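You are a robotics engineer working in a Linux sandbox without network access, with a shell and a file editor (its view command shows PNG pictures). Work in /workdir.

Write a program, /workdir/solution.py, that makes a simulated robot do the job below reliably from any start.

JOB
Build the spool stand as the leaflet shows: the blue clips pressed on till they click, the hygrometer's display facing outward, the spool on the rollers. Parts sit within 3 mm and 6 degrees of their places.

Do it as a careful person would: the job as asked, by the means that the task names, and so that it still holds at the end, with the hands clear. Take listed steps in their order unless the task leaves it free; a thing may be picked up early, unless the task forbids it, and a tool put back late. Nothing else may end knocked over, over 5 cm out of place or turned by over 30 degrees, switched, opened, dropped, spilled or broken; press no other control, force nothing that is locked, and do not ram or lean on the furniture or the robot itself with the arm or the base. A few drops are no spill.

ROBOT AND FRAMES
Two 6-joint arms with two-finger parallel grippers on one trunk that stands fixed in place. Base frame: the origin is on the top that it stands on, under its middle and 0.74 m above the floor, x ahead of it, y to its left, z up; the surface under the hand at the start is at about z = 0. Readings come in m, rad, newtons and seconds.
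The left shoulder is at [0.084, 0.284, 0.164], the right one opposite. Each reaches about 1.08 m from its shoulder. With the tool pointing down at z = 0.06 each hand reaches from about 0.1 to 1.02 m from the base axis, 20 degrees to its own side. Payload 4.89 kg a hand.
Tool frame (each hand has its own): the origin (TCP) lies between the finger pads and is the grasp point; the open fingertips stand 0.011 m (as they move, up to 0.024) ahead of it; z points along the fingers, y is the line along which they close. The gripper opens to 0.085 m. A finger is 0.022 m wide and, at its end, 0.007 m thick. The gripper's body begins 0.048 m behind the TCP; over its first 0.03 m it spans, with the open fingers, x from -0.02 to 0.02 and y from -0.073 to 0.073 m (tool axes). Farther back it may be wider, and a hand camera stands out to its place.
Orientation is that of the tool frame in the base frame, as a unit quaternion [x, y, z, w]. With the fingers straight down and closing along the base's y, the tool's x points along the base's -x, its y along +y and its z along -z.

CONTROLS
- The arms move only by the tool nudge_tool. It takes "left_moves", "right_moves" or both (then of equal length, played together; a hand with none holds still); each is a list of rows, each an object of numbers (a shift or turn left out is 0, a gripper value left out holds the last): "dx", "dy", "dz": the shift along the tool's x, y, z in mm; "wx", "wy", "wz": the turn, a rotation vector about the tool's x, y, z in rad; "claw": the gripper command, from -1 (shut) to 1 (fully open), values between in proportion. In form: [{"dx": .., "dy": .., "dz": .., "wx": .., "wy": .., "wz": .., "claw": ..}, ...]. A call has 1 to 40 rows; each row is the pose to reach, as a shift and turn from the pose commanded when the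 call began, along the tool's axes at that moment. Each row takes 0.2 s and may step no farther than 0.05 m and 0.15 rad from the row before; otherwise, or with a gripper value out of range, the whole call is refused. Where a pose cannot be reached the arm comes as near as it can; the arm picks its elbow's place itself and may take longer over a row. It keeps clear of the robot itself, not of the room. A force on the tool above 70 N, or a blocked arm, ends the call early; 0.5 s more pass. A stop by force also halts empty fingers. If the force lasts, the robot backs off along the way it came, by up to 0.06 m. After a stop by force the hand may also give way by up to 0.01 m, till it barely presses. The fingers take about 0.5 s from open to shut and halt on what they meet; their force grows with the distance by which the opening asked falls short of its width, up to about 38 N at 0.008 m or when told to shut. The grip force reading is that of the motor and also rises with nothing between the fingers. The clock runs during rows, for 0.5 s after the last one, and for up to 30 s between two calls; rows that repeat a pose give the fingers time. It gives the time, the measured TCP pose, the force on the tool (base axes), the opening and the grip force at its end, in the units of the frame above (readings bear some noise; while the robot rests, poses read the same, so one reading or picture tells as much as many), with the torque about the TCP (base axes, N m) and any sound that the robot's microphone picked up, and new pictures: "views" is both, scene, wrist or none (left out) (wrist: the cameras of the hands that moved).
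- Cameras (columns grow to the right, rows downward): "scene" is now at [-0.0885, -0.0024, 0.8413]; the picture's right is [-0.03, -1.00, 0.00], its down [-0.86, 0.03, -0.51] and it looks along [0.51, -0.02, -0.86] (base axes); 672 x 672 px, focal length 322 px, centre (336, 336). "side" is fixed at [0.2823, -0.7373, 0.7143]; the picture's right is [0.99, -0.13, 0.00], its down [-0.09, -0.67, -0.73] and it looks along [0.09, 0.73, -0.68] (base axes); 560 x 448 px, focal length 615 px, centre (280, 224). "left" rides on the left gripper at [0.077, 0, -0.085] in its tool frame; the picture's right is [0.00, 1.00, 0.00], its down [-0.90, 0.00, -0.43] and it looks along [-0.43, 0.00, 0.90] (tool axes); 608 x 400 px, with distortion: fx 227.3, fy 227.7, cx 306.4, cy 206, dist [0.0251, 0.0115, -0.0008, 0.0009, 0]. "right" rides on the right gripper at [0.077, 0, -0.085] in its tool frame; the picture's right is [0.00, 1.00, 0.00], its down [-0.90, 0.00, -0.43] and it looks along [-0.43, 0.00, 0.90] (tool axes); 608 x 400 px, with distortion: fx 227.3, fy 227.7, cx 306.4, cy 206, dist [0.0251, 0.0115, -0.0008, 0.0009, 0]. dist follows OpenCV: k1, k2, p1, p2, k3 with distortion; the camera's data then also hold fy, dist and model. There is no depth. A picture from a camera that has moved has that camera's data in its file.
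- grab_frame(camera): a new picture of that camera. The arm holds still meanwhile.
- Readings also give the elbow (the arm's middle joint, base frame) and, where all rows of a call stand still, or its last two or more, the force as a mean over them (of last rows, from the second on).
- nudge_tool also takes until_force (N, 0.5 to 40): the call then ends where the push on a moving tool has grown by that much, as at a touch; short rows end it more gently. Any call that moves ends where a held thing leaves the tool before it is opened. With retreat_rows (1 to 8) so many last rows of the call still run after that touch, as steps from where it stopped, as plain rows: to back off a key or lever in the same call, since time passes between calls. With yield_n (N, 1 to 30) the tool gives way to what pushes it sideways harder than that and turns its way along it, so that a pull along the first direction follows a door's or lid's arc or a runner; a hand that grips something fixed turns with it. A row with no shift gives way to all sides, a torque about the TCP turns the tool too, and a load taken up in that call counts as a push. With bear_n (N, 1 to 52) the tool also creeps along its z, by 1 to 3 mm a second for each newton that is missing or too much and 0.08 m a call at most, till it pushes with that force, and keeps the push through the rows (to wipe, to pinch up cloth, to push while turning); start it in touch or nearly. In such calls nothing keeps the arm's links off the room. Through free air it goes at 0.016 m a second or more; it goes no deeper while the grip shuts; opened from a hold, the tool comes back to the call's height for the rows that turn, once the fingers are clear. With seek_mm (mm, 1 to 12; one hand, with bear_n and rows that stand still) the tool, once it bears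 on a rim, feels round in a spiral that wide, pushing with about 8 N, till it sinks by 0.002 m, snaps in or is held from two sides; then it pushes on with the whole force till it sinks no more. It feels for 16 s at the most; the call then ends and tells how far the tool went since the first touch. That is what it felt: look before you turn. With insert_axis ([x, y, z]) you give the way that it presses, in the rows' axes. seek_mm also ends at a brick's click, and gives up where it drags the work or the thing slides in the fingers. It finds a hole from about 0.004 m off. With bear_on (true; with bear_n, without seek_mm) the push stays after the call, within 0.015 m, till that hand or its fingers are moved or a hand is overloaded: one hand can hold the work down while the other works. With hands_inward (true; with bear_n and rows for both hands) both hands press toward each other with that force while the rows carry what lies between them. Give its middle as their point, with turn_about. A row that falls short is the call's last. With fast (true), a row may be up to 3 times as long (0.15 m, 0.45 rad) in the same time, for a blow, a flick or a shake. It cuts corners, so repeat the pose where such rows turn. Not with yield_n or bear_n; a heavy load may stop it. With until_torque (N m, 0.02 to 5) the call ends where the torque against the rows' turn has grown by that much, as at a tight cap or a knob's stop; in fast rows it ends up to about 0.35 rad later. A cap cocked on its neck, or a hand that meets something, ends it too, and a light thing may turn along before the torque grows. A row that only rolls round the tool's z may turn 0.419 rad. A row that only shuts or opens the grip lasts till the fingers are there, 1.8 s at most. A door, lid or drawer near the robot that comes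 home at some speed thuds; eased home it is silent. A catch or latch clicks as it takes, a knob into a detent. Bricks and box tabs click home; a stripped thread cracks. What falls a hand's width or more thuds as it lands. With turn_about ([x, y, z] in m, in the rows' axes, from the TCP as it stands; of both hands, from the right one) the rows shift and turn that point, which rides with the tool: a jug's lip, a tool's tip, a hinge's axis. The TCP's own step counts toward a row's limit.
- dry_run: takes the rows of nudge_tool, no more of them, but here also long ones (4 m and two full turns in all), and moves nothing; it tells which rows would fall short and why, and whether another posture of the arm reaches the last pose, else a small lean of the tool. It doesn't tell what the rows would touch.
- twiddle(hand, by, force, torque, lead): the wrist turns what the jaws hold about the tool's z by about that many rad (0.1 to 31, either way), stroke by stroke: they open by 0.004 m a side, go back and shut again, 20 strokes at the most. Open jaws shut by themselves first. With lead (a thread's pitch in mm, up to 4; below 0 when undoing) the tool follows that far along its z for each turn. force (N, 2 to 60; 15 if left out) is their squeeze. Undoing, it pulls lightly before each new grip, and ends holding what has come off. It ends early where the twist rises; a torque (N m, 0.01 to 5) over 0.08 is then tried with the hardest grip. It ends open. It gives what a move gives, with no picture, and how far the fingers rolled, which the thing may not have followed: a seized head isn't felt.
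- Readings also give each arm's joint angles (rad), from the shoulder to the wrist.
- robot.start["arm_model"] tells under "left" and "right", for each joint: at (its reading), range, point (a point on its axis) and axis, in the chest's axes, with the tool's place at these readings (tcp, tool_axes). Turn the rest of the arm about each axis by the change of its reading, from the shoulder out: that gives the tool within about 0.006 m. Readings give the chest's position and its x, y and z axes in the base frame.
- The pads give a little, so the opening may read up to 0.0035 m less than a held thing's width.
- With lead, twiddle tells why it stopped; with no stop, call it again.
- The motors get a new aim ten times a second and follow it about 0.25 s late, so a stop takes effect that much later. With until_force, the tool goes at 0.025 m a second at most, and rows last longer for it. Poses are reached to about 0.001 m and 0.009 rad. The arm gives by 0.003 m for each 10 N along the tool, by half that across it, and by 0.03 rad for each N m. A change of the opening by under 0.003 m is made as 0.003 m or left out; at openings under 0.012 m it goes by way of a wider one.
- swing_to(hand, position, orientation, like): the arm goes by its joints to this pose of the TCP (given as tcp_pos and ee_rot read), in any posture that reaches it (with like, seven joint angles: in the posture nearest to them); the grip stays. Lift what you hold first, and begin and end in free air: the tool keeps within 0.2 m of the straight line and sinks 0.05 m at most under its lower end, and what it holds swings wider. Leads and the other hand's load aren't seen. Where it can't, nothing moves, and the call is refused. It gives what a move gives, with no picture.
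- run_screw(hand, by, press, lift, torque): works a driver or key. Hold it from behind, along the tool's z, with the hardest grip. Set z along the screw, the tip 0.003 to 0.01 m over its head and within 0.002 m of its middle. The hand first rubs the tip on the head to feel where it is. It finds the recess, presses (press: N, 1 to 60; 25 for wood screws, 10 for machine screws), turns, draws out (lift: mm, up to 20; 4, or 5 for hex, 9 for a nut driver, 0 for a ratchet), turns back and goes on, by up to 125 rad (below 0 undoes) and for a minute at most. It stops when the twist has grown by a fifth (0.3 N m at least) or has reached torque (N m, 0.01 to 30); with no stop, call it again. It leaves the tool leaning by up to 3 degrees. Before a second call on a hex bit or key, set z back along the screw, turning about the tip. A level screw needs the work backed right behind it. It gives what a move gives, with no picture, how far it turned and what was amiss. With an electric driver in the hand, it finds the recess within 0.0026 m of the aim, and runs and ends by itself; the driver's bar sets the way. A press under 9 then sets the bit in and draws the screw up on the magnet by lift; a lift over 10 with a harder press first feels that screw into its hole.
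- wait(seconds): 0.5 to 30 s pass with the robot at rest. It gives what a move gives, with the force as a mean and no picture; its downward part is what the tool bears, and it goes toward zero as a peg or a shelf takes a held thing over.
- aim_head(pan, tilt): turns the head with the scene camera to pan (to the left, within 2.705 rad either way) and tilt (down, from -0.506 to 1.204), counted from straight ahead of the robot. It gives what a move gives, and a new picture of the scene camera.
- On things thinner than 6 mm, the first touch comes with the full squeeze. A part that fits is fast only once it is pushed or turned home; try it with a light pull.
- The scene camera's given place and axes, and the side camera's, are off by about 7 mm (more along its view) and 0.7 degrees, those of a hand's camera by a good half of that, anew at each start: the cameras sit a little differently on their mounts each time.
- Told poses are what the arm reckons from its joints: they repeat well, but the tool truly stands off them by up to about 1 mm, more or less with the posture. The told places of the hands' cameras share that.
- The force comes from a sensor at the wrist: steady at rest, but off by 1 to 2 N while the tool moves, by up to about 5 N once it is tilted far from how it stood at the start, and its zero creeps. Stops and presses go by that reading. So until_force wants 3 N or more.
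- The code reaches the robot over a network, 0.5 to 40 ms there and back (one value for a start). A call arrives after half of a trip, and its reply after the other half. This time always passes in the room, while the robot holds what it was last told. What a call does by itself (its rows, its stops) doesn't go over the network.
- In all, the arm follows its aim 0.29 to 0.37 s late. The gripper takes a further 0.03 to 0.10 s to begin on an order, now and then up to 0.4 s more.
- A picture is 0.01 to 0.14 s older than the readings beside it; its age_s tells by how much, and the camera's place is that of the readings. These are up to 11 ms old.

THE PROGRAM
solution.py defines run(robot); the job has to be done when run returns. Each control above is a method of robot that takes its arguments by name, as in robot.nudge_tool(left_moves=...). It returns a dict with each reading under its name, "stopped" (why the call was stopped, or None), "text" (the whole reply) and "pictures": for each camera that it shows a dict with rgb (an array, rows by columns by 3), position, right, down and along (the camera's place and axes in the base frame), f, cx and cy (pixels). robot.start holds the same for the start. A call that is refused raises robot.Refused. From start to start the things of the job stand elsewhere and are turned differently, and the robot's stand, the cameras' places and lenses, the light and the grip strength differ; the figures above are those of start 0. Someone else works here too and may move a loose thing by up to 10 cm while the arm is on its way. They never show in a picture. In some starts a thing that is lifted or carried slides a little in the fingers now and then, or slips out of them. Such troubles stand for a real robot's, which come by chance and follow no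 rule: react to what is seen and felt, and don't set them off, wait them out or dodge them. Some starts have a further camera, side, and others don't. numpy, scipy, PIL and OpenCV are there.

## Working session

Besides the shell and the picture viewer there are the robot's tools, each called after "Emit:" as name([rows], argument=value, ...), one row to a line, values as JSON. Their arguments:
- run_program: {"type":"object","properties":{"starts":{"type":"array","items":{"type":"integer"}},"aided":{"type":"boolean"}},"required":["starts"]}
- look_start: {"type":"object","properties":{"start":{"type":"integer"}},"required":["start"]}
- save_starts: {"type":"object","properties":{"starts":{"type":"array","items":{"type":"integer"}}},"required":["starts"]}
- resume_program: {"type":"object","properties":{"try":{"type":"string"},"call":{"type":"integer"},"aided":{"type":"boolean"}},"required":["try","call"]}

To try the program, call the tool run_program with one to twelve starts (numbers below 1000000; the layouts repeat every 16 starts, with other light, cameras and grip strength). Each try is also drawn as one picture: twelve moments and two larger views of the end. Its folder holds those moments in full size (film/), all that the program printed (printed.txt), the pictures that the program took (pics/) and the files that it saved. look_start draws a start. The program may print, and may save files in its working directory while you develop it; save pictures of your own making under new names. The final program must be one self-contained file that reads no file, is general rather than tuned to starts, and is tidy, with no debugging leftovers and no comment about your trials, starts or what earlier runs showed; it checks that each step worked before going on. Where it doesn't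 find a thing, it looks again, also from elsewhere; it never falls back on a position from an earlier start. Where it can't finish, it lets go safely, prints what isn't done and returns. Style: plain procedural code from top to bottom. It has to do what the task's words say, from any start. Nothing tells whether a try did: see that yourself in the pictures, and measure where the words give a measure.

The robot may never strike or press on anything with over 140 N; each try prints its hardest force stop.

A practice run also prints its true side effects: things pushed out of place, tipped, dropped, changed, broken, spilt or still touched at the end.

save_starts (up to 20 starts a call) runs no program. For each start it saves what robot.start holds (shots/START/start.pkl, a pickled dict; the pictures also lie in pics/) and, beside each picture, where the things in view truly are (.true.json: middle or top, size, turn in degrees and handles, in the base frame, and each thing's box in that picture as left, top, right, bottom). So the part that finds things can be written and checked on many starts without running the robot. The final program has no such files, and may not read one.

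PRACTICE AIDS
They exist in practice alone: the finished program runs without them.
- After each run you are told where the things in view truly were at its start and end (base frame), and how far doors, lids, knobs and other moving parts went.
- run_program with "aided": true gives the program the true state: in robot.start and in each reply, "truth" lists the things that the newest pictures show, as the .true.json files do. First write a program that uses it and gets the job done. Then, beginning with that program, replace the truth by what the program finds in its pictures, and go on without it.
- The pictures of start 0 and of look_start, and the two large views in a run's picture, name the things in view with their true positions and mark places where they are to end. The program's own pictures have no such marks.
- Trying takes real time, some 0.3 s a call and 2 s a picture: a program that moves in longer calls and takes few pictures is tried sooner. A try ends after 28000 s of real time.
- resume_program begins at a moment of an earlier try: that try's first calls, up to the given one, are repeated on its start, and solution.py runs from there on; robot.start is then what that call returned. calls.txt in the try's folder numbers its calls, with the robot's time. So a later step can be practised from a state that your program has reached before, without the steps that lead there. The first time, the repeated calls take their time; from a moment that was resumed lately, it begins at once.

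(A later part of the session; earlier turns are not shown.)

```bash
cd /workdir; cat src/p2_arm.py src/p3_move.py
```

```text
# ---------------------------------------------------------------- arms

UPPER_ARM, FOREARM, SHOULDER_OFFSET, WRIST_OFFSET, WRIST_LINK, TOOL_LENGTH = 425, 392, 138, 134, 100, 242
CAMERA_PLACE = np.array([77.0, 0.0, -85.0])
CAMERA_AXIS = unit(np.array([-0.43, 0.0, 0.903]))


def read_arms(start):
    """Takes each arm's foot and joint ranges from the start's arm model."""
    for hand in HANDS:
        model = start["arm_model"][hand]
        foot = np.array(start["chest position"]) + np.array(model["point"][0]) @ np.array(start["chest axes"])
        STATE["foot", hand] = 1000 * foot
        STATE["range", hand] = np.delete(np.array(model["range"]), 2, axis=0) + [0.08, -0.08]
        STATE["mount", hand], STATE["offset", hand], STATE["load", hand] = np.eye(4), np.zeros(3), None
    note(start)
    for hand in HANDS:
        STATE["aim", hand] = STATE["tool", hand]


def note(reply):
    """Keeps the readings of a reply."""
    STATE["clicked"] = STATE.get("clicked") or "snap" in str(reply.get("heard"))
    for hand in HANDS:
        place = 1000 * np.array(reply[hand + "_tcp_pos"]) + STATE["offset", hand]
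        STATE["tool", hand] = pose(place, Rotation.from_quat(reply[hand + "_ee_rot"]).as_rotvec())
        STATE["gap", hand] = 1000 * reply[hand + "_finger_gap"]
        STATE["force", hand] = np.array(reply[hand + "_force"])
        STATE["joints", hand] = np.delete(reply[hand + "_joint angles"], 2)
        if STATE["load", hand]:
            STATE["load", hand]["part"]["pose"] = STATE["tool", hand] @ STATE["load", hand]["held"]


def joints_for(hand, T):
    """The six joint angles that put the tool at T with the elbow up, or None."""
    s = SIDE[hand]
    wrist = T[:3, 3] - TOOL_LENGTH * T[:3, 2] - STATE["foot", hand]
    radius = np.hypot(wrist[0], wrist[1])
    if radius < WRIST_OFFSET + 15:
        return None
    heading = np.arctan2(wrist[1], wrist[0]) + s * np.arcsin(WRIST_OFFSET / radius)
    R = pose(turn=-heading * Z)[:3, :3] @ T[:3, :3]
    roll = np.arccos(np.clip(-s * R[1, 2], -1, 1))
    pitch = np.arctan2(-R[0, 2], -R[2, 2])
    ahead = np.sqrt(radius ** 2 - WRIST_OFFSET ** 2) - WRIST_LINK * np.cos(pitch)
    up = wrist[2] + WRIST_LINK * np.sin(pitch)
    bend = (ahead ** 2 + up ** 2 - UPPER_ARM ** 2 - FOREARM ** 2) / (2 * UPPER_ARM * FOREARM)
    if abs(bend) > 0.96 or np.sin(roll) < 0.3:
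        return None
    elbow = np.arccos(bend)
    shoulder = np.arctan2(ahead, up) - np.arctan2(FOREARM * np.sin(elbow), UPPER_ARM + FOREARM * np.cos(elbow))
    tool_x = (pose(turn=pitch * Y) @ pose(turn=s * roll * X))[:3, :3].T @ R[:, 0]
    q = np.array([-s * heading, shoulder, elbow, shoulder + elbow - pitch, roll, np.arctan2(tool_x[2], -tool_x[0])])
    limits = STATE["range", hand]
    return q if np.all((q > limits[:, 0]) & (q < limits[:, 1])) else None


def links(hand, q):
    """The frames of shoulder, upper arm, forearm, wrist and tool at joint angles q."""
    s = SIDE[hand]
    shoulder = pose(STATE["foot", hand], -s * q[0] * Z)
    upper = shoulder @ pose(turn=q[1] * Y)
    fore = upper @ pose(UPPER_ARM * Z, q[2] * Y)
    wrist = fore @ pose(FOREARM * Z, -q[3] * Y)
    flange = wrist @ pose((WRIST_LINK, -s * WRIST_OFFSET, 0), s * q[4] * X) @ pose(turn=q[5] * Y)
    return shoulder, upper, fore, wrist, flange @ from_axes(-s * TOOL_LENGTH * Y, -s * Z, -s * Y)


def tool_at(hand, q):
    return links(hand, q)[-1]


def beads(a, b, radius):
    """Spheres (x, y, z, radius) that fill the capsule from a to b."""
    a, b = np.array(a, float), np.array(b, float)
    share = np.linspace(0, 1, 2 + int(np.linalg.norm(b - a) / (0.6 * radius)))[:, None]
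    return np.column_stack([a + share * (b - a), np.full(len(share), radius)])


def moved(T, spheres):
    return np.column_stack([apply(T, spheres[:, :3]), spheres[:, 3]])


def link_spheres(s):
    side = -s * Y
    return (np.vstack([beads(-164 * Z, -90 * Z, 72), beads(-90 * Z, 10 * Z, 62), beads(0 * Z, 155 * side, 62)]),
            np.vstack([beads(SHOULDER_OFFSET * side, SHOULDER_OFFSET * side + UPPER_ARM * Z, 54),
                       beads(UPPER_ARM * Z, 150 * side + UPPER_ARM * Z, 62)]),
            np.vstack([beads(7 * side, 7 * side + FOREARM * Z, 44), beads(FOREARM * Z - 15 * side, FOREARM * Z + 90 * side, 42)]),
            beads(WRIST_OFFSET * side - 30 * X, WRIST_OFFSET * side + 70 * X, 42),
            beads(-(TOOL_LENGTH + 25) * Z, -150 * Z, 42))


LINK_SPHERES = {hand: link_spheres(SIDE[hand]) for hand in HANDS}
HAND_SPHERES = np.vstack([beads(-150 * Z, -105 * Z, 40), beads((-18, -25, -82), (-18, 25, -82), 18),
                          beads((18, -25, -82), (18, 25, -82), 18), beads((0, -20, -69), (0, 20, -69), 21),
                          beads((82, -6, -95), (82, 6, -95), 27), beads((40, 0, -125), (75, 0, -110), 22)])
POLE = np.vstack([beads((-25, 0, 0), (-25, 0, 30), 55), beads((-25, 0, 60), (-190, 0, 850), 25)])


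def tip_depth(gap):
    """How far the fingertips stand ahead of the TCP at this opening."""
    return np.sqrt(57 ** 2 - (gap / 2 - 5.3) ** 2) - 32.3


def finger_spheres(gap):
    key = "fingers", round(gap)
    if key not in STATE:
        tip, half = tip_depth(gap), gap / 2
        pad = [(x, y, z, 0.3) for x in np.linspace(-10.7, 10.7, 7) for y in (0.3, 3.5, 6.7) for z in (-0.3, -3, -6, -10, -15, -21, -28, -37)]
        one = np.vstack([pad, beads((0, 7, -11), (0, 9, -36), 5), beads((-6, 12, -44), (6, 12, -44), 9),
                         beads((-11, 28, -48), (11, 28, -48), 9)]) + [0, half, tip, 0]
        for x in (-10, 10):
            one = np.vstack([one, beads((x, half + 28, tip - 50), (x, 55, -80), 10), beads((x, half + 11, tip - 48), (x, 16, -75), 9)])
        STATE[key] = np.vstack([one, one * [1, -1, 1, 1]])
    return STATE[key]


def arm_spheres(hand, q):
    """One array of spheres for each link, from the foot to the gripper's body and camera."""
    frames = links(hand, q)
    return [moved(T, spheres) for T, spheres in zip(frames, LINK_SPHERES[hand])] + [moved(frames[-1], HAND_SPHERES)]


def sphere_gap(a, b):
    square = (a[:, :3] ** 2).sum(1)[:, None] + (b[:, :3] ** 2).sum(1) - 2 * a[:, :3] @ b[:, :3].T
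    return (np.sqrt(np.maximum(square, 0)) - a[:, 3:] - b[:, 3]).min()


# ---------------------------------------------------------------- room to move

FAR, WALL, OPEN = 40, 740, 85


def box_gap(box, points):
    return np.linalg.norm(np.maximum(np.maximum(box["low"] - points, points - box["high"]), 0), axis=1)


def gap_to(kind, T, spheres):
    """The least distance from the spheres to a thing at T, FAR at the most."""
    local = (spheres[:, :3] - T[:3, 3]) @ T[:3, :3]
    near = box_gap(KINDS[kind], local) - spheres[:, 3] < FAR
    if not near.any():
        return FAR
    local, radii = local[near], spheres[near, 3]
    return min(FAR, *[(np.maximum(depth_in(piece, local).max(1), box_gap(piece, local)) - radii).min() for piece in KINDS[kind]["pieces"]])


def room(hand, T, fingers, idle, obstacles):
    """With the tool at T: the gaps to the things, to the table and to the robot itself, all below 0 if out of reach.

    fingers are spheres in the tool's frame, and idle are the joint angles of the other arm.
    """
    q = joints_for(hand, T)
    if q is None:
        return np.full(3, -99.0)
    shoulder, upper, fore, wrist, flange, body = arm_spheres(hand, q)
    fingers = moved(T, fingers)
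    end = np.vstack([flange, body, fingers[fingers[:, 3] > 8], fingers[::25]])
    key = "idle", hand, *np.round(idle, 2)
    if key not in STATE:
        STATE[key] = np.vstack([POLE] + arm_spheres(OTHER[hand], idle))
    robot = min(sphere_gap(np.vstack([wrist, end]), np.vstack([shoulder, upper])), sphere_gap(body, fore),
                sphere_gap(np.vstack([upper, fore, wrist, end]), STATE[key]))
    spheres = np.vstack([np.vstack([upper, fore, wrist, flange]) + [0, 0, 0, 10], body + [0, 0, 0, 4], fingers])
    near = min([WALL - (spheres[:, 0] + spheres[:, 3]).max(), FAR] + [gap_to(one["kind"], one["pose"], spheres) for one in obstacles])
    return np.array([near, (spheres[:, 2] - spheres[:, 3]).min(), robot - 16])


def room_now(hand, T, gap):
    """The room at T for the hand with what it holds, the other arm being where it is."""
    load, spheres = STATE["load", hand], finger_spheres(gap)
    if load:
        points = KINDS[load["part"]["kind"]]["edges"][::4, 0]
        spheres = np.vstack([spheres, moved(load["held"], np.column_stack([points, np.ones(len(points))]))])
    return room(hand, T, spheres, STATE["joints", OTHER[hand]], others(load and load["part"]))


# ---------------------------------------------------------------- moving

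def rows_for(hand, poses, gap=None):
    """The poses as shifts and turns from the commanded pose; the turns run on past a half turn."""
    rows, last = [], np.zeros(3)
    for T in poses:
        step = inv(STATE["aim", hand]) @ T
        turn = rotvec(step)
        last = min((turn, turn - 2 * np.pi * unit(turn)), key=lambda choice: np.linalg.norm(choice - last))
        rows.append(dict(zip(("dx", "dy", "dz", "wx", "wy", "wz"), map(float, [*step[:3, 3], *last]))))
        if gap is not None:
            rows[-1]["claw"] = float(np.clip(2 * gap / OPEN - 1, -1, 1))
    return {hand + "_moves": rows}


def send(hand, poses, gap=None, pressing=False, **options):
    """One call that moves a hand through the poses. It keeps track of the commanded pose and of the load."""
    try:
        reply = STATE["robot"].nudge_tool(**rows_for(hand, poses, gap), **options)
    except STATE["robot"].Refused as refusal:
        raise Trouble(f"a move was refused: {refusal}")
    note(reply)
    tool, load = STATE["tool", hand], STATE["load", hand]
    aim = min(poses, key=lambda T: distance(T, tool) + angle(T, tool)) if reply["stopped"] else poses[-1]
    lead = inv(tool) @ aim
    STATE["aim", hand] = aim if pressing and not reply["stopped"] else tool @ pose(lead[:3, 3].clip(-0.55, 0.55), rotvec(lead).clip(-0.005, 0.005))
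    if load and STATE["gap", hand] < load["width"] - 5:
        STATE["load", hand] = None
        lose(load["part"])
        raise Trouble(f"the {load['part']['kind']} left the fingers")
    return reply


def lose(thing):
    thing["last"], thing["seat"] = middle_of(thing["kind"], thing["pose"]), None
    set_pose(thing, None)


def straight(A, B, step=35):
    count = int(np.ceil(max(distance(A, B) / step, angle(A, B) / 7)))
    return [between(A, B, (i + 1) / count) for i in range(count)]


def sweep(hand, A, B):
    """The poses on the way from A to B by the joints, or None."""
    a, b = joints_for(hand, A), joints_for(hand, B)
    if a is None or b is None:
        return None
    rough = [tool_at(hand, q) for q in np.linspace(a, b, 9)]
    count = int(np.ceil(8 * max(max(distance(*pair) / 35, angle(*pair) / 7) for pair in zip(rough, rough[1:]))))
    return [tool_at(hand, q) for q in np.linspace(a, b, count + 1)[1:]]


def follow(hand, poses, gap=None, **options):
    """Moves through the poses and comes to rest. Tells whether the hand got through unhindered."""
    poses = poses + [poses[-1] if poses else STATE["aim", hand]] * 2
    while poses:
        count = len(list(itertools.takewhile(lambda T: angle(STATE["aim", hand], T) < 100, poses[:40])))
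        if send(hand, poses[:count], gap, **options)["stopped"] or distance(STATE["tool", hand], poses[count - 1]) > 8:
            return False
        poses = poses[count:]
    return True


def slide(hand, T, step=12, gap=None, **options):
    return follow(hand, straight(STATE["aim", hand], T, step), gap, **options)


def set_gap(hand, gap):
    send(hand, [STATE["aim", hand]] * 3, gap)


def reachable(hand, poses):
    """Asks the robot whether its arm can pass through the poses."""
    fewer = poses[::-1 - len(poses) // 40][::-1]
    try:
        return not poses or "fall short" not in STATE["robot"].dry_run(**rows_for(hand, fewer))["text"]
    except STATE["robot"].Refused:
        return False


def ways_to(hand, A, B):
    """Paths from A to B, the plainest first, each as its rise, its crossing and its descent."""
    if distance(A, B) < 60 and angle(A, B) < 25:
        yield straight(A, B, 15), [], []
    rng = np.random.default_rng(0)
    middles = [[]] + [[pose((rng.uniform(300, 520), SIDE[hand] * rng.uniform(-50, 450), rng.uniform(220, 420)))
                       @ spin(Z, rng.uniform(-120, 120)) @ DOWN] for _ in range(25)]
    for middle in middles:
        for height in (0, 120, 160, 200, 250, 320) if not middle else (0, 160, 260):
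            stops = [raised(A, max(0, height - A[2, 3]))] + middle + [raised(B, max(0, height - B[2, 3]))]
            legs = [sweep(hand, *pair) for pair in zip(stops, stops[1:])]
            if None not in legs:
                yield straight(A, stops[0], 25), sum(legs, []), straight(stops[-1], B, 25)


def travel(hand, T, gap=OPEN):
    """Takes the hand to T by a clear path that crosses above the small things. Tells whether there was one."""
    gap = None if STATE["load", hand] else gap
    start, width = STATE["aim", hand], STATE["gap", hand] if gap is None else gap
    ends = np.minimum(room_now(hand, start, width), room_now(hand, T, width))
    need = np.minimum(ends - 1, [12, 10, 6])
    above = np.maximum(need, [need[0], 80 if distance(start, T) > 60 else 0, need[2]])
    for rise, crossing, descent in ways_to(hand, start, T):
        if (all(np.all(room_now(hand, U, width) >= above) for U in crossing[2:-2][::-1])
                and all(np.all(room_now(hand, U, width) >= need) for U in rise + crossing[:2] + crossing[2:][-2:] + descent)
                and reachable(hand, rise + crossing + descent)):
            require(follow(hand, rise + crossing + descent, gap), f"the {hand} hand was held up on its way")
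            return True
    return False


def parked(hand, choice=0):
    """Where an idle hand waits: out to the side, or high up ahead."""
    s = SIDE[hand]
    return [pose((250, s * 760, 330)) @ spin(Z, s * 80) @ DOWN, pose((470, s * 330, 480)) @ DOWN][choice]


def take_turn(hand, choice=0):
    """Gets the other hand out of this one's way."""
    idle = OTHER[hand]
    if distance(STATE["tool", idle], parked(idle, choice)) > 10:
        if choice:
            take_turn(idle)
        require(travel(idle, parked(idle, choice)), f"the {idle} hand cannot get out of the way")
```

```bash
cd /workdir; cat src/p4_vision.py
```

```text
# ---------------------------------------------------------------- pictures

def view_of(hand, picture):
    """A hand camera's picture without distortion, with its colours as compared with the wood of the table."""
    lens = np.array([[picture["f"], 0, picture["cx"]], [0, picture["fy"], picture["cy"]], [0, 0, 1]])
    height, width = picture["rgb"].shape[:2]
    across, down = cv2.initUndistortRectifyMap(lens, np.array(picture["dist"], float), None, lens, (width, height), cv2.CV_32FC1)
    rgb = cv2.remap(picture["rgb"].astype(np.float32), across, down, cv2.INTER_CUBIC).clip(0, 255)
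    turn = Rotation.from_matrix(np.column_stack([picture["right"], picture["down"], picture["along"]])).as_rotvec()
    view = {"hand": hand, "told": pose(1000 * np.array(picture["position"]), turn), "focal": lens.diagonal()[:2], "centre": lens[:2, 2],
            "rgb": cv2.GaussianBlur(rgb, (0, 0), 0.5), "free": (across > 1) & (down > 1) & (across < width - 2) & (down < height - 2)}
    view["free"] &= ~finger_mask(view)
    arms = arm_spheres(hand, STATE["joints", hand])[:3] + arm_spheres(OTHER[hand], STATE["joints", OTHER[hand]])
    view["robot"] = np.vstack([POLE] + arms)[::2] + [0, 0, 0, 8]
    view["loads"] = [(part, part["pose"]) for part in loads()]
    red, green, blue = np.log(cv2.GaussianBlur(rgb, (0, 0), 0.8) + 4).transpose(2, 0, 1)
    tones = np.dstack([red - green, blue - green, (red + green + blue) / 3])
    if ("wood", hand) not in STATE:
        table = pixels(view, np.mgrid[100:500:8, -500:500:8, 0:1].reshape(3, -1).T)
        STATE["wood", hand] = np.median(sample(tones, table[sample(scene_mask(view), table) > 0.99]), axis=0)
    view["tones"] = tones - STATE["wood", hand].astype(np.float32)
    return view


def camera(view):
    return pose(STATE["offset", view["hand"]]) @ view["told"] @ STATE["mount", view["hand"]]


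def pixels(view, points):
    local = apply(inv(camera(view)), points)
    return local[..., :2] / np.maximum(local[..., 2:], 1) * view["focal"] + view["centre"]


def sample(image, spots):
    """The image's values at these pixels, zero outside it."""
    flat = np.clip(spots.reshape(-1, 2), -9, 9999).astype(np.float32)
    padded = np.pad(flat, ((0, 256 - len(flat) % 256), (0, 0))).reshape(-1, 256, 2)
    values = cv2.remap(np.asarray(image, np.float32), padded, None, cv2.INTER_LINEAR)
    return values.reshape(-1, *image.shape[2:])[:len(flat)].reshape(spots.shape[:-1] + image.shape[2:])


def in_sight(view, spots):
    return sample(view["free"], spots) > 0.99


def outline_mask(view, clouds, grow):
    """The pixels that the convex hulls of these point clouds cover."""
    mask = np.zeros(view["free"].shape, np.uint8)
    for cloud in clouds:
        ahead = apply(inv(camera(view)), cloud)[:, 2]
        if ahead.max() > 20:
            a, b = cloud[ahead > 10, None], cloud[None, ahead <= 10]
            share = (ahead[ahead > 10, None] - 10) / (ahead[ahead > 10, None] - ahead[None, ahead <= 10])
            seen = np.vstack([a[:, 0], (a + share[..., None] * (b - a)).reshape(-1, 3)])
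            cv2.fillConvexPoly(mask, cv2.convexHull(pixels(view, seen).round().astype(np.int32)), 1)
    return cv2.dilate(mask, np.ones((2 * grow + 1,) * 2, np.uint8)) > 0


def thing_mask(view, thing, grow):
    return outline_mask(view, [apply(thing["pose"], piece["corners"]) for piece in KINDS[thing["kind"]]["pieces"]], grow)


def finger_mask(view):
    """The pixels that show the hand's own fingers."""
    hand = view["hand"]
    half, tip = STATE["gap", hand] / 2, tip_depth(STATE["gap", hand])
    boxes = [[((-38, 38), (-45, 45), (-100, -70))], [((-20, 20), (-20, 20), (-100, -50))],
             [((-11, 11), (half, half + 7), (tip - 38, tip))],
             [((-8, 8), (half, half + 11), (tip - 8, tip - 7)), ((-14, 14), (half + 2, half + 33), (tip - 50, tip - 44))],
             [((-20, 20), (half + 1, half + 32), (tip - 56, tip - 46)), ((-20, 20), (6, 72), (-90, -70))]]
    clouds = [np.array([corner for box in group for corner in itertools.product(*box)]) for group in boxes]
    clouds = [apply(STATE["tool", hand], cloud * [1, s, 1]) for cloud in clouds for s in (1, -1)]
    return outline_mask(view, clouds, 2 if ("calibrated", hand) in STATE else 7)


def scene_mask(view):
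    """The pixels that show neither the robot nor what it holds."""
    if "scene" not in view:
        ball = unit(np.array([way for way in itertools.product((-1, 0, 1), repeat=3) if any(way)]))
        clouds = [sphere[:3] + ball * sphere[3] for sphere in view["robot"]]
        clouds += [apply(T, KINDS[part["kind"]]["corners"]) for part, T in view["loads"]]
        view["scene"] = view["free"] & ~outline_mask(view, clouds, 5)
    return view["scene"]


def colour_map(view, colour):
    """How well each pixel has this colour, from 0 to 1."""
    if colour not in view:
        red, blue, light = view["tones"].transpose(2, 0, 1)
        pale = np.minimum(0.3 * blue - 0.45 * red - 0.075, 0.3 - 0.5 * np.hypot(red + 0.15, blue - 0.27))
        margin = {"blue": np.minimum(blue - 0.5, -0.3 - red) * 2,
                  "orange": np.minimum(red - 0.33, 0.1 - blue) * 3,
                  "green": np.minimum(-0.22 - red, -0.5 * red - 0.15 - blue) * 3,
                  "yellow": np.minimum(-0.38 - blue, 0.3 - abs(red)) * 3,
                  "black": np.minimum(-0.62 - light, 2 * pale + 0.2) * 2,
                  "grey": np.minimum(pale * 8, light + 1.2),
                  "white": np.minimum(pale * 8 + np.clip(light, 0, 1), (light + 0.45) * 2),
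                  "spool": np.maximum(np.minimum(pale * 8, (light + 0.45) * 2), np.minimum(blue - 0.5, red + 0.15) * 3)}[colour]
        view[colour] = np.clip(margin + 0.5, 0, 1)
    return view[colour]


def hidden(eye, points, kind, T):
    """Which of the points a thing at T hides from the eye."""
    eye, rays = apply(inv(T), eye), apply(inv(T), points) - apply(inv(T), eye)
    lengths = np.linalg.norm(rays, axis=1)
    to_middle = KINDS[kind]["middle"] - eye
    near = np.flatnonzero(np.linalg.norm(np.cross(rays, to_middle), axis=1) < KINDS[kind]["radius"] * lengths)
    result = np.zeros(len(points), bool)
    for piece in KINDS[kind]["pieces"] if len(near) else ():
        slope = rays[near] @ piece["planes"][:, :3].T + 1e-9
        meets = -(depth_in(piece, eye) + 0.05) / slope
        enters, leaves = np.where(slope < 0, meets, 0).max(1), np.where(slope > 0, meets, 9).min(1)
        result[near] |= (enters < leaves) & (enters < 1 - 0.4 / lengths[near])
    return result


def visible(view, thing, T, points):
    """Which of these points of a thing at T the picture shows."""
    eye = camera(view)[:3, 3]
    rays, centres = points - eye, view["robot"][:, :3] - eye
    along = np.clip(unit(rays) @ centres.T, 0, np.linalg.norm(rays, axis=1)[:, None])
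    misses = np.sum(centres ** 2, 1) - 2 * along * (unit(rays) @ centres.T) + along ** 2 > view["robot"][:, 3] ** 2
    shown = in_sight(view, pixels(view, points)) & misses.all(1)
    solids = [(other, other["pose"]) for other in blockers(thing)] + [load for load in view["loads"] if load[0] is not thing]
    for solid, U in [(thing, T)] + solids:
        shown[shown] = ~hidden(eye, points[shown], solid["kind"], U)
    return shown


def blockers(thing):
    return [other for other in others(thing, *loads()) if other["kind"] != "leaflet"]


def face_pixels(view, thing, T, rows):
    """The pixels of those of a thing's face samples that the picture shows."""
    points, normals = apply(T, rows[:, 0]), rows[:, 1] @ T[:3, :3].T
    points = points[np.sum(unit(camera(view)[:3, 3] - points) * normals, 1) > 0.25]
    return pixels(view, points[visible(view, thing, T, points)])


# ---------------------------------------------------------------- fitting shapes to pictures

def find_edges(view, thing, T, reach):
    """Looks across each edge of a thing at T for the edge in the picture.

    Gives the edges' points, their normals in the picture, how far off they were found, the weight of
    each find and whether it belongs to the outline. A long reach goes by the thing's colour alone.
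    """
    kind = KINDS[thing["kind"]]
    point, way, first, second = (kind["edges"] @ T[:3, :3].T).transpose(1, 0, 2)
    point = point + T[:3, 3]
    sight = camera(view)[:3, 3] - point
    a, b, bend = np.sum(sight * first, 1) > 0, np.sum(sight * second, 1) > 0, np.sum(first * second, 1)
    outline = (a != b) | (a & (bend > 0.9999))
    use = a != b if reach > 3 else outline | (a & b & (bend < 0.8))
    use[use] = visible(view, thing, T, point[use])
    point, spot = point[use], pixels(view, point[use])
    along = unit(pixels(view, point + 0.1 * way[use]) - spot)
    normal = along[:, ::-1] * [1, -1]
    outward = pixels(view, point + 0.1 * (first + second)[use]) - spot
    normal *= np.where(np.sum(normal * outward, 1) < 0, -1, 1)[:, None]
    offsets = np.arange(-reach - 1, reach + 1.01, 0.25)
    image = 60 * colour_map(view, kind["colour"])[..., None].repeat(3, 2) if reach > 3 else view["rgb"]
    lines = spot[:, None] + offsets[:, None] * normal[:, None]
    profile = np.mean([sample(image, lines + side * along[:, None]) for side in (-1, 0, 1)], axis=0)
    change = profile[:, :-4] - profile[:, 4:]
    slope = np.maximum(change[..., 0], 0) if reach > 3 else np.linalg.norm(change, axis=2)
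    slope *= in_sight(view, lines[:, 2:-2])
    left, here, right, offsets = slope[:, :-2], slope[:, 1:-1], slope[:, 2:], offsets[3:-3]
    peaks = here * ((here >= left) & (here >= right) & (left > 0) & (right > 0))
    best = np.arange(len(point)), np.argmax(peaks * np.exp(-0.5 * (offsets / reach) ** 2), axis=1)
    shift = offsets[best[1]] + 0.125 * np.clip((left - right)[best] / np.minimum((left - 2 * here + right)[best], -1e-6), -1, 1)
    return point, normal, shift, np.clip((peaks[best] - 4) / 14, 0, 1), outline[use]


def edge_equations(view, thing, T, reach, pivot):
    """Each edge's offset in pixels, its weight, and its change with the thing's pose and the hand's calibration."""
    point, normal, shift, weight, _ = find_edges(view, thing, T, reach)
    C = camera(view)
    local = apply(inv(C), point)
    normal = normal * view["focal"]
    pull = np.column_stack([normal, -np.sum(normal * local[:, :2], 1) / local[:, 2]]) / local[:, 2:]
    world = pull @ C[:3, :3].T
    axes = pivot[:3, :3]
    slopes = np.hstack([world @ axes, np.cross(point - pivot[:3, 3], world) @ axes, -pull, -np.cross(local, pull), -world])
    return shift, weight, slopes


def refine(thing, T, views, freedom, reaches=(3, 2, 1.5), axes=np.eye(3), calibrate=False):
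    """Moves T till the thing's edges lie on those of the pictures.

    freedom is how far it may be off along and about the axes, in mm and degrees. With calibrate, the
    mount of the views' camera and the offset of its hand's readings are fitted too.
    """
    spread = np.array([*freedom, *([4, 4, 4, 0.6, 0.6, 0.6, 1.5, 1.5, 1.5] if calibrate else [1e-5] * 9)], float)
    spread[[3, 4, 5, 9, 10, 11]] *= np.pi / 180
    total = np.zeros(15)
    for reach in reaches:
        pivot = pose(middle_of(thing["kind"], T))
        pivot[:3, :3] = axes
        shift, weight, slopes = (np.concatenate(part) for part in zip(*[edge_equations(view, thing, T, reach, pivot) for view in views]))
        step, slopes = np.zeros(15), slopes * spread
        for scale in (1, 0.5, 0.3, 0.25, 0.25):
            trust = weight / (1 + ((shift - slopes @ step) / (scale * reach)) ** 2) * (0.3 if reach <= 3 else 0.1)
            step = np.linalg.solve(slopes.T @ (slopes * trust[:, None]) + np.eye(15), slopes.T @ (trust * shift) - total)
        total += step
        step = step * spread
        T = pivot @ pose(step[:3], step[3:6]) @ inv(pivot) @ T
        if calibrate:
            hand = views[0]["hand"]
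            STATE["mount", hand] = STATE["mount", hand] @ pose(step[6:9], step[9:12])
            STATE["offset", hand] = STATE["offset", hand] + step[12:]
    return T


def agreement(thing, T, views, upright=0):
    """How well the pictures bear out a thing at T, from 0 to 1, by its colour and by its outline.

    upright is the extra weight of edges that tell how high in the picture the thing is.
    """
    kind = KINDS[thing["kind"]]
    colours, found, wanted = [], 0, 3
    for view in views:
        colours += list(sample(colour_map(view, kind["colour"]), face_pixels(view, thing, T, kind["faces"])))
        calibrated = ("calibrated", view["hand"]) in STATE
        point, normal, shift, weight, outline = find_edges(view, thing, T, 3 if calibrated else 8)
        slack = np.hypot(1, 0.85 * view["focal"][0] / np.linalg.norm(point - camera(view)[:3, 3], axis=1)) if calibrated else 6
        share = outline * (1 + upright * normal[:, 1] ** 2)
        found, wanted = found + share @ (np.minimum(2 * weight, 1) * np.exp(-(shift / slack) ** 2)), wanted + share.sum()
    return min(1, sum(colours) / (len(colours) + 3) / 0.7) * found / wanted


def right_way_round(thing, T, views):
    """Of the poses that share T's outline, the one whose panels lie where the pictures show them."""
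    kind = KINDS[thing["kind"]]
    if "shade" not in kind:
        return T
    choices = [T] + [T @ spin_about(kind["middle"], axis, 180) for axis in ([Z] if kind.get("flat") else [X, Y, Z])]
    scores = np.zeros(len(choices))
    scores[0] = 2
    for view in views:
        red = kind["shade"] * np.log(view["rgb"][..., 0] + 4)
        body = sample(red, face_pixels(view, thing, T, kind["faces"]))
        for i, U in enumerate(choices if len(body) > 10 else ()):
            patches = sample(red, face_pixels(view, thing, U, kind["patches"]))
            scores[i] += np.clip(patches - np.percentile(body, 35) - 0.3, -0.3, 0.3).sum()
    return choices[scores.argmax()]


def settle(thing, T, views):
    """Fits a rough pose to the pictures, and levels it if the thing lies about flat."""
    name = thing["kind"]
    if KINDS[name].get("flat"):
        return refine(thing, T, views, (15, 15, 0.01, 0.01, 0.01, 15), (8, 5, 3, 2, 1.5))
    T = top_up(name, refine(thing, T, views, (15, 15, 8, 10, 10, 15), (8, 5, 3, 2)))
    T = top_up(name, refine(thing, T, views, (5, 5, 5, 8, 8, 8), (3, 2)))
    up = up_of(T)
    if T[2, :3] @ up < np.cos(np.radians(3 + 130 / KINDS[name]["radius"])):
        return T
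    T = aligned(T, up, Z, KINDS[name]["middle"])
    on_table = floor_of(name, T) < 2.5
    T = raised(T, -floor_of(name, T)) if on_table else T
    return refine(thing, T, views, (5, 5, 0.05 if on_table else 3, 0.01, 0.01, 8))


def evidence(view, thing):
    """For each pixel, 1 where it speaks for the thing, -1 where against, and 0 where it cannot tell."""
    colour = KINDS[thing["kind"]]["colour"]
    votes = (2 * colour_map(view, colour) - 1) * scene_mask(view)
    pale = ("white", "grey", "black", "spool")
    for other in others(thing, *loads()):
        kind = KINDS[other["kind"]]
        alike = kind["colour"] == colour or other["kind"] in ("leaflet", "spool") or (kind["colour"] in pale and colour in pale)
        if kind["colour"] and (other["kind"], colour) not in (("base", "black"), ("base", "white")):
            votes[thing_mask(view, other, 2) & (alike | (votes < 0) & (other["kind"] != "base"))] = 0
    return votes


def occupancy(views, votes, points):
    """How much the pictures together speak for each point being filled by the thing."""
    total, count = 0, 0.7
    for view, image in zip(views, votes):
        values = sample(image, pixels(view, points))
        total, count = total + values, count + abs(values)
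    return total / count


def rough_poses(thing, views, votes, spot, ups, floors):
    """For each up and floor, the few resting poses near a spot that fill the thing's colour best."""
    name = thing["kind"]
    kind, grain = KINDS[name], KINDS[name]["grain"]
    point, _, first, second = kind["edges"][np.sum(kind["edges"][:, 2] * kind["edges"][:, 3], 1) < 0.8].transpose(1, 0, 2)
    chosen = np.linspace(0, len(point) - 1, 90).astype(int)
    inner, outer = (point - 0.6 * grain * (first + second))[chosen], (point + 1.2 * grain * (first + second))[chosen]
    half = int(kind["radius"] / grain) + 15
    top = max(floors) + max(abs(up) @ (kind["high"] - kind["low"]) for up in ups)
    cells = np.mgrid[-half:half + 1, -half:half + 1, -5:int(top / grain) + 5].transpose(1, 2, 3, 0)
    origin = np.array([spot[0], spot[1], 0])
    volume = occupancy(views, votes, origin + grain * cells).ravel()
    strides = np.array([cells.shape[1] * cells.shape[2], cells.shape[2], 1])
    shifts = np.array(list(itertools.product(range(-12, 13), range(-12, 13), [0])))
    starts = ((shifts - cells[0, 0, 0]) @ strides)[:, None]
    ranked = []
    for up, floor in itertools.product(ups, floors):
        found, best = [], []
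        for yaw in range(0, 360, 10 if kind["radius"] < 50 else 6):
            T = resting(name, up, yaw, np.zeros(2), floor)
            score = [volume[starts + (apply(T, cloud) / grain).round().astype(int) @ strides].mean(1) for cloud in (inner, outer)]
            score = score[0] - 0.6 * score[1]
            found.append((score.max(), pose(origin + grain * shifts[score.argmax()]) @ T))
        for score, T in sorted(found, key=lambda entry: -entry[0]):
            if (len(best) < 3 and all(unlike(name, T, U) > 2.5 * grain for _, U in best)
                    and all(unlike(name, T, U) > grain for _, U in ranked)):
                best.append((score, T))
        ranked += best
    most = max(score for score, _ in ranked)
    return [T for score, T in ranked if score >= most - 0.45]


def unlike(kind, A, B):
    """How far the outlines of a thing at A and at B lie apart."""
    a, b = apply(A, KINDS[kind]["corners"]), apply(B, KINDS[kind]["corners"])
    return np.linalg.norm(a[:, None] - b, axis=2).min(1).max()


def possible(thing, T):
    """Whether a thing at T would be clear of the table, the robot's feet and the other things."""
    core = np.array([[*middle_of(thing["kind"], T), 2]])
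    feet = np.vstack([POLE] + [arm_spheres(hand, STATE["joints", hand])[0] for hand in HANDS])
    return (floor_of(thing["kind"], T) > -4 and sphere_gap(core, feet) > 0
            and all(gap_to(other["kind"], other["pose"], core) > 0 for other in others(thing) if KINDS[other["kind"]]["colour"]))


def best_pose(thing, views, guesses):
    """Settles each guess and gives the best pose with its agreement."""
    poses = [right_way_round(thing, settle(thing, T, views), views) for T in guesses]
    poses = [settle(thing, T, views) if thing["kind"] == "base" else T for T in poses]
    scores = [possible(thing, T) * agreement(thing, T, views) for T in poses]
    return poses[np.argmax(scores)], max(scores)


def likely_spots(thing, views, votes, heights):
    """The middles of the patches over the table where the pictures agree on the thing's colour, best first."""
    grain = max(3, KINDS[thing["kind"]]["grain"])
    cells = np.mgrid[-60:WALL:grain, -650:650:grain, 0:1].transpose(1, 2, 3, 0)[:, :, 0]
    heat = np.max([cv2.GaussianBlur(occupancy(views, votes, cells + Z * height), (0, 0), 0.8) for height in heights], axis=0)
    count, labels = cv2.connectedComponents((heat > 0.15).astype(np.uint8))
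    patches = sorted((labels == i for i in range(1, count)), key=lambda patch: -(heat[patch] ** 3).sum())
    return [np.average(cells[patch], axis=0, weights=heat[patch]) for patch in patches[:5]]


def floors_at(thing, spot):
    """The heights at which a thing near the spot may rest: on the table, in a slot or on another thing."""
    column = beads(np.append(spot[:2], 0), np.append(spot[:2], 80), KINDS[thing["kind"]]["radius"] / 2)
    under = [other for other in blockers(thing) if gap_to(other["kind"], other["pose"], column) < 0]
    tops = [apply(other["pose"], KINDS[other["kind"]]["corners"])[:, 2].max() for other in under]
    return {0, *[2 * round(top / 2) for top in tops], *[KINDS[thing["kind"]].get("stands", 6) for _ in under]}


def detect(thing, views, as_laid_out=False):
    """Searches the pictures for the thing, in any resting pose or as at the start, and notes its pose if it is there."""
    kind = KINDS[thing["kind"]]
    as_laid_out = as_laid_out or kind.get("flat")
    ups, floors = (kind["ups"][:1], [kind.get("stands", 0)]) if as_laid_out else (kind["ups"], [0, 18, 60])
    votes = [evidence(view, thing) for view in views]
    heights = {floor + abs(up) @ (kind["high"] - kind["low"]) / 2 for up in ups for floor in floors}
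    found = []
    for spot in likely_spots(thing, views, votes, heights):
        showing = [i for i, view in enumerate(views) if in_sight(view, pixels(view, spot))]
        showing = sorted(showing, key=lambda i: np.linalg.norm(camera(views[i])[:3, 3] - spot))[:5]
        if len(showing) > 1 and all(score < SURE_FIT for _, score in found):
            near = [views[i] for i in showing]
            guesses = rough_poses(thing, near, [votes[i] for i in showing], spot, ups, floors if as_laid_out else floors_at(thing, spot))
            found.append(best_pose(thing, near, guesses))
    T, score = max(found, key=lambda entry: entry[1], default=(None, 0))
    if score > GOOD_FIT:
        set_pose(thing, T)
    return score > GOOD_FIT
```

```bash
cd /workdir; cat src/p5_look.py src/p6_plan.py
```

```text
# ---------------------------------------------------------------- looking

def look(hand):
    return view_of(hand, STATE["robot"].grab_frame(camera=hand)["pictures"][hand])


def viewpoints(hand, spot, reach, earlier):
    """Tool poses from which the camera sees the spot freely, unlike the earlier views, the handiest first."""
    options = []
    for heading, slant, roll, farther in itertools.product(range(0, 360, 30), (25, 40), (0, -60, 60), (1, 1.3, 1.8)):
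        towards = spin(Z, heading) @ spin(Y, -slant) @ DOWN @ spin(Z, roll)
        T = pose(spot) @ towards @ pose(-reach * farther * Z) @ inv(aligned(pose(CAMERA_PLACE), Z, CAMERA_AXIS))
        q = joints_for(hand, T)
        if q is not None:
            alike = sum(max(0, towards[:3, 2] @ unit(spot - camera(view)[:3, 3]) - 0.72) for view in earlier)
            options.append((0.5 * abs(q - STATE["joints", hand]).max() + 25 * alike + abs(roll) / 50 + 5 * farther, T))
    for _, T in sorted(options, key=lambda option: option[0]):
        eye = apply(T, CAMERA_PLACE)
        arms = np.vstack(arm_spheres(hand, joints_for(hand, T))[:3] + arm_spheres(OTHER[hand], STATE["joints", OTHER[hand]]))
        tall = [one for one in others() if np.linalg.norm(middle_of(one["kind"], one["pose"]) - spot) > 25 and one["kind"] != "base"]
        if (np.all(room_now(hand, T, STATE["gap", hand] if STATE["load", hand] else OPEN) > [22, 40, 8])
                and sphere_gap(beads(eye, spot, 20), arms) > 0
                and not any(hidden(eye, spot[None] + 5 * Z, one["kind"], one["pose"])[0] for one in tall)):
            yield T


def look_at(hand, spots, reach=165):
    """A picture of each spot, each from another side."""
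    views = []
    for spot in spots:
        choices = itertools.islice(viewpoints(hand, spot, reach, views), 3)
        if any(travel(hand, T) for T in choices):
            views.append(look(hand))
    return views


def hand_for(spot):
    """The hand that looks at a spot: the one with a load, else the one on its side or the one that is out already."""
    out = [hand for hand in HANDS if STATE["load", hand]]
    out = out or [hand for hand in HANDS if abs(STATE["tool", hand][1, 3]) < 600 and SIDE[hand] * spot[1] > -150]
    hand = out[0] if len(out) == 1 else "left" if spot[1] > 0 else "right"
    take_turn(hand)
    return hand


def overview(hand, round_):
    """Pictures of the hand's half of the table from high up; each round takes them from other places."""
    take_turn(hand)
    views, s = [], SIDE[hand]
    for x, y, yaw in ((380, 400, -80), (330, 250, -130), (400, 40, 0), (430, 300, 0), (320, 150, 130)):
        T = pose((x + 25 * (round_ % 3), s * (y + 40 * (round_ % 2)), 300)) @ spin(Z, s * (yaw + 35 * (round_ % 4))) @ DOWN
        if np.all(room_now(hand, T, OPEN) > 5) and travel(hand, T):
            views.append(look(hand))
    return views


def calibrate(hand, base):
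    """Finds how the hand's camera is mounted from pictures of the base's pockets."""
    take_turn(hand)
    first = not any(("calibrated", one) in STATE for one in HANDS)
    spots = [apply(base["pose"], (x, 0, 16)) for x in (0, -50, 50)]
    views = look_at(hand, spots, 230) + look_at(hand, spots, 160)
    T = base["pose"]
    for reaches in ((12, 8, 5), (5, 3, 2), (2, 1.5, 1.5)):
        T = right_way_round(base, T, views)
        T = refine(base, T, views, (10, 10, 0.01, 0.01, 0.01, 5) if first else (0.5, 0.5, 0.01, 0.01, 0.01, 1), reaches, calibrate=True)
    if len(views) < 5 or min(agreement(base, T, [view]) for view in views) < GOOD_FIT:
        STATE["mount", hand], STATE["offset", hand] = np.eye(4), np.zeros(3)
        return None
    STATE["calibrated", hand] = True
    set_pose(base, T)
    set_gap(hand, OPEN)
    return views


def find_all(wanted, views):
    """Finds things as they are laid out at the start, and takes more pictures while any is missing."""
    for round_ in range(1, 5):
        for thing in wanted:
            if thing["pose"] is None and not detect(thing, views, as_laid_out=True) and round_ > 1:
                detect(thing, views)
        missing = [thing["kind"] for thing in wanted if thing["pose"] is None]
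        if not missing:
            return
        views[:] = overview("left", round_) + overview("right", round_)
    raise Trouble("could not find: " + ", ".join(missing))


def add_rests():
    """Notes the wooden board and rests, by the parts that stand on them."""
    frames, rollers = (np.mean([part["pose"][:2, 3] for part in things(kind)], axis=0) for kind in ("frame", "roller"))
    if abs(np.linalg.norm(frames - rollers) - 93) < 6:
        along = unit(np.append(frames - rollers, 0))
        add_thing("board", from_axes(np.append(rollers, 0) + 18 * along, along, Z))
    for part in things("eye") + things("spool"):
        if floor_of(part["kind"], part["pose"]) > 2.5:
            yaw = np.degrees(np.arctan2(part["pose"][1, 0], part["pose"][0, 0]))
            add_thing(part["kind"] + " rest", resting(part["kind"] + " rest", Z, yaw, part["pose"][:2, 3]))


def survey():
    """Finds everything on the table and calibrates both hand cameras on the way."""
    views = overview("left", 0) + overview("right", 0)
    find_all([add_thing(kind) for kind in ("leaflet", "spool", "base")], views)
    base = things("base")[0]
    for hand in ("right", "left"):
        for round_ in range(1, 4):
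            if calibrate(hand, base):
                break
            lose(base)
            views[:] = overview("left", round_) + overview("right", round_)
            find_all([base], views)
        require(("calibrated", hand) in STATE, f"the {hand} camera could not be calibrated on the base")
    for thing in things("leaflet") + things("spool"):
        set_pose(thing, settle(thing, thing["pose"], views))
    find_all([add_thing(kind) for kind, _, _ in STEPS[:-1]], views)
    add_rests()


def search(thing):
    """Finds a thing that is not where it was: first around that place, then all over the table."""
    kind, spot = KINDS[thing["kind"]], np.append(thing["last"][:2], 20)
    for round_ in range(5):
        if round_ < 2:
            views = look_at(hand_for(spot), [spot] * 4, 200 + 80 * round_ + kind["radius"])
        else:
            views = overview("left", round_) + overview("right", round_)
        if detect(thing, views):
            return
    raise Trouble(f"the {thing['kind']} cannot be found")


def inspect(thing):
    """Looks closely at a thing from two sides, notes its pose and gives the pictures."""
    name = thing["kind"]
    for attempt in range(3):
        if thing["pose"] is None:
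            search(thing)
        T, spot = thing["pose"], middle_of(name, thing["pose"])
        hand, reach = hand_for(spot), 150 + KINDS[name]["radius"] / 2
        views = look_at(hand, [spot] * (2 + attempt), reach)
        if len(views) < 2:
            take_turn(OTHER[hand])
            views += look_at(OTHER[hand], [spot] * 2, reach)
        require(views, f"no camera gets a view of the {name}")
        votes = [evidence(view, thing) for view in views]
        T, score = best_pose(thing, views, [T] + rough_poses(thing, views, votes, spot, [up_of(T)], [floor_of(name, T)]))
        if score < SURE_FIT:
            T, score = best_pose(thing, views, [T] + rough_poses(thing, views, votes, spot, KINDS[name]["ups"], floors_at(thing, spot)))
        if score > GOOD_FIT:
            set_pose(thing, T)
            return views
        lose(thing)
    raise Trouble(f"the {name} cannot be made out")


def check_around(spot, views):
    """Finds again any loose thing near the spot that the pictures show to be gone."""
    for thing in others(*loads()):
        kind, T = KINDS[thing["kind"]], thing["pose"]
        if kind["colour"] and thing["kind"] != "leaflet" and thing["seat"] is None and gap_to(thing["kind"], T, np.array([[*spot, 200]])) < 0:
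            showing = [view for view in views if len(face_pixels(view, thing, T, kind["faces"])) > 0.15 * len(kind["faces"])]
            if showing and agreement(thing, refine(thing, T, showing, (2, 2, 1, 0.01, 0.01, 3), (5, 3, 2)), showing) < 0.25:
                inspect(thing)


# ---------------------------------------------------------------- choosing grasps

HOVER, MOST_LEAN = 60, 62
LEAST_ROOM, AMPLE_ROOM = np.array([0.6, 0.7, 2]), np.array([4, 2, 14])


def grasps(kind):
    """The ways to hold a part, each with the tool's pose in the part's frame."""
    if ("grasps", kind) not in STATE:
        STATE["grasps", kind] = [
            {"tool": spin_about(point, axis, quarter + degrees) @ from_axes(point, side * axis, np.roll(axis, 1))
             @ pose((aside, 0, ahead - tip_depth(width))), "axis": axis, "point": point, "width": width,
             "opening": width + spare, "cost": cost + 2 * (7 - ahead) + abs(aside) + (14 - spare)}
            for (axis, width, point, cost), quarter, degrees, side, (ahead, aside), spare in itertools.product(
                KINDS[kind]["grips"], (0, 90, 180, 270), (0, 10, 20, 30, 38, 45, 52, 60, 70, 80), (1, -1),
                ((7, 0), (4, 0), (1.5, 6), (1.5, -6), (1, 8.5), (1, -8.5), (-3.7, 0)), (14, 8))]
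    return STATE["grasps", kind]


def lean(T):
    return np.degrees(np.arccos(np.clip(-T[2, 2], -1, 1)))


def tightness(hand, idle, part, T, held, width, opening):
    """What the lack of room costs where the hand takes or leaves a part at T; infinite if there is too little."""
    tool, around = T @ inv(held), others(part)
    least = room(hand, tool, finger_spheres(width), idle, around)
    for height in (0, 12, 30, HOVER):
        if np.any(least < LEAST_ROOM):
            break
        least = np.minimum(least, room(hand, raised(tool, height), finger_spheres(opening), idle, around + [{**part, "pose": T}]))
    return np.inf if np.any(least < LEAST_ROOM) else np.maximum(AMPLE_ROOM - least, 0) @ [2, 3, 1]


def handy(part, T, grasp):
    """A quick test of a grasp with the part at T: the tool does not lean too far, and the hand is clear of table and things."""
    tool = T @ grasp["tool"]
    if lean(tool) > MOST_LEAN:
        return False
    spheres = moved(tool, np.vstack([finger_spheres(grasp["width"]), HAND_SPHERES]))
    return (spheres[:, 2] - spheres[:, 3]).min() > 0.7 and all(gap_to(one["kind"], one["pose"], spheres) > 0.6 for one in others(part))


def plan_move(part, source, targets):
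    """The best hand and grasp that take a part from the source pose to one of the targets, or None."""
    options, targets = [], [raised(target, 1.2) for target in targets]
    for grasp in grasps(part["kind"]):
        fitting = [i for i, target in enumerate(targets) if max(lean(source @ grasp["tool"]), lean(target @ grasp["tool"])) < MOST_LEAN]
        for index in fitting if fitting and handy(part, source, grasp) else ():
            leans = np.array([lean(source @ grasp["tool"]), lean(targets[index] @ grasp["tool"])])
            for hand, park in itertools.product(HANDS, (0, 1)):
                waiting = distance(STATE["tool", hand], parked(hand)) < 10
                options.append((grasp["cost"] + leans @ leans / 100 + 8 * park + 3 * waiting, grasp, index, hand, park))
    best = {"cost": np.inf}
    for cost, grasp, index, hand, park in sorted(options, key=lambda option: option[0]):
        ends = [joints_for(hand, T @ grasp["tool"]) for T in (source, targets[index])] if cost < best["cost"] else [None]
        if any(q is None for q in ends) or not handy(part, targets[index], grasp):
            continue
        cost += abs(ends[0] - ends[1]).max() + 10 * part["tried"].count((hand, id(grasp)))
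        idle = joints_for(OTHER[hand], parked(OTHER[hand], park))
        for T, opening in ((source, grasp["opening"]), (targets[index], grasp["width"] + 8)):
            if cost < best["cost"]:
                cost += tightness(hand, idle, part, T, inv(grasp["tool"]), grasp["width"], opening)
        if cost < best["cost"]:
            best = {"cost": cost, "grasp": grasp, "index": index, "hand": hand, "park": park}
    return best if "hand" in best else None


def free_spots(part):
    """The three roomiest bare spots of the table in front of the robot, well apart."""
    spots = np.mgrid[220:481:20, -360:421:20, 10:11].reshape(3, -1).T
    gaps = np.min([box_gap(KINDS[other["kind"]], apply(inv(other["pose"]), spots)) for other in others(part)], axis=0)
    chosen = []
    for index in np.argsort(0.05 * np.linalg.norm(spots - [330, 0, 0], axis=1) - np.minimum(gaps, 130)):
        if gaps[index] > KINDS[part["kind"]]["radius"] + 12 and all(np.linalg.norm(spots[index] - spot) > 120 for spot in chosen):
            chosen.append(spots[index])
    return chosen[:3]


def plan_detour(part, targets):
    """A move to a resting pose from which the part can be seated, or else one that at least turns it over."""
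    name, now, second_best = part["kind"], up_of(part["pose"]), (None, None)
    for spot, up in itertools.product(free_spots(part), KINDS[name]["ups"]):
        rests = [resting(name, up, yaw, spot) for yaw in range(0, 360, 45)]
        while rests and (name, up[2]) != ("clip", 1):
            plan = plan_move(part, part["pose"], rests)
            if plan is None:
                break
            rest = rests.pop(plan["index"])
            if plan_move(part, rest, targets):
                return plan, rest
            if second_best[0] is None and up @ now < 1:
                second_best = plan, rest
    return second_best
```

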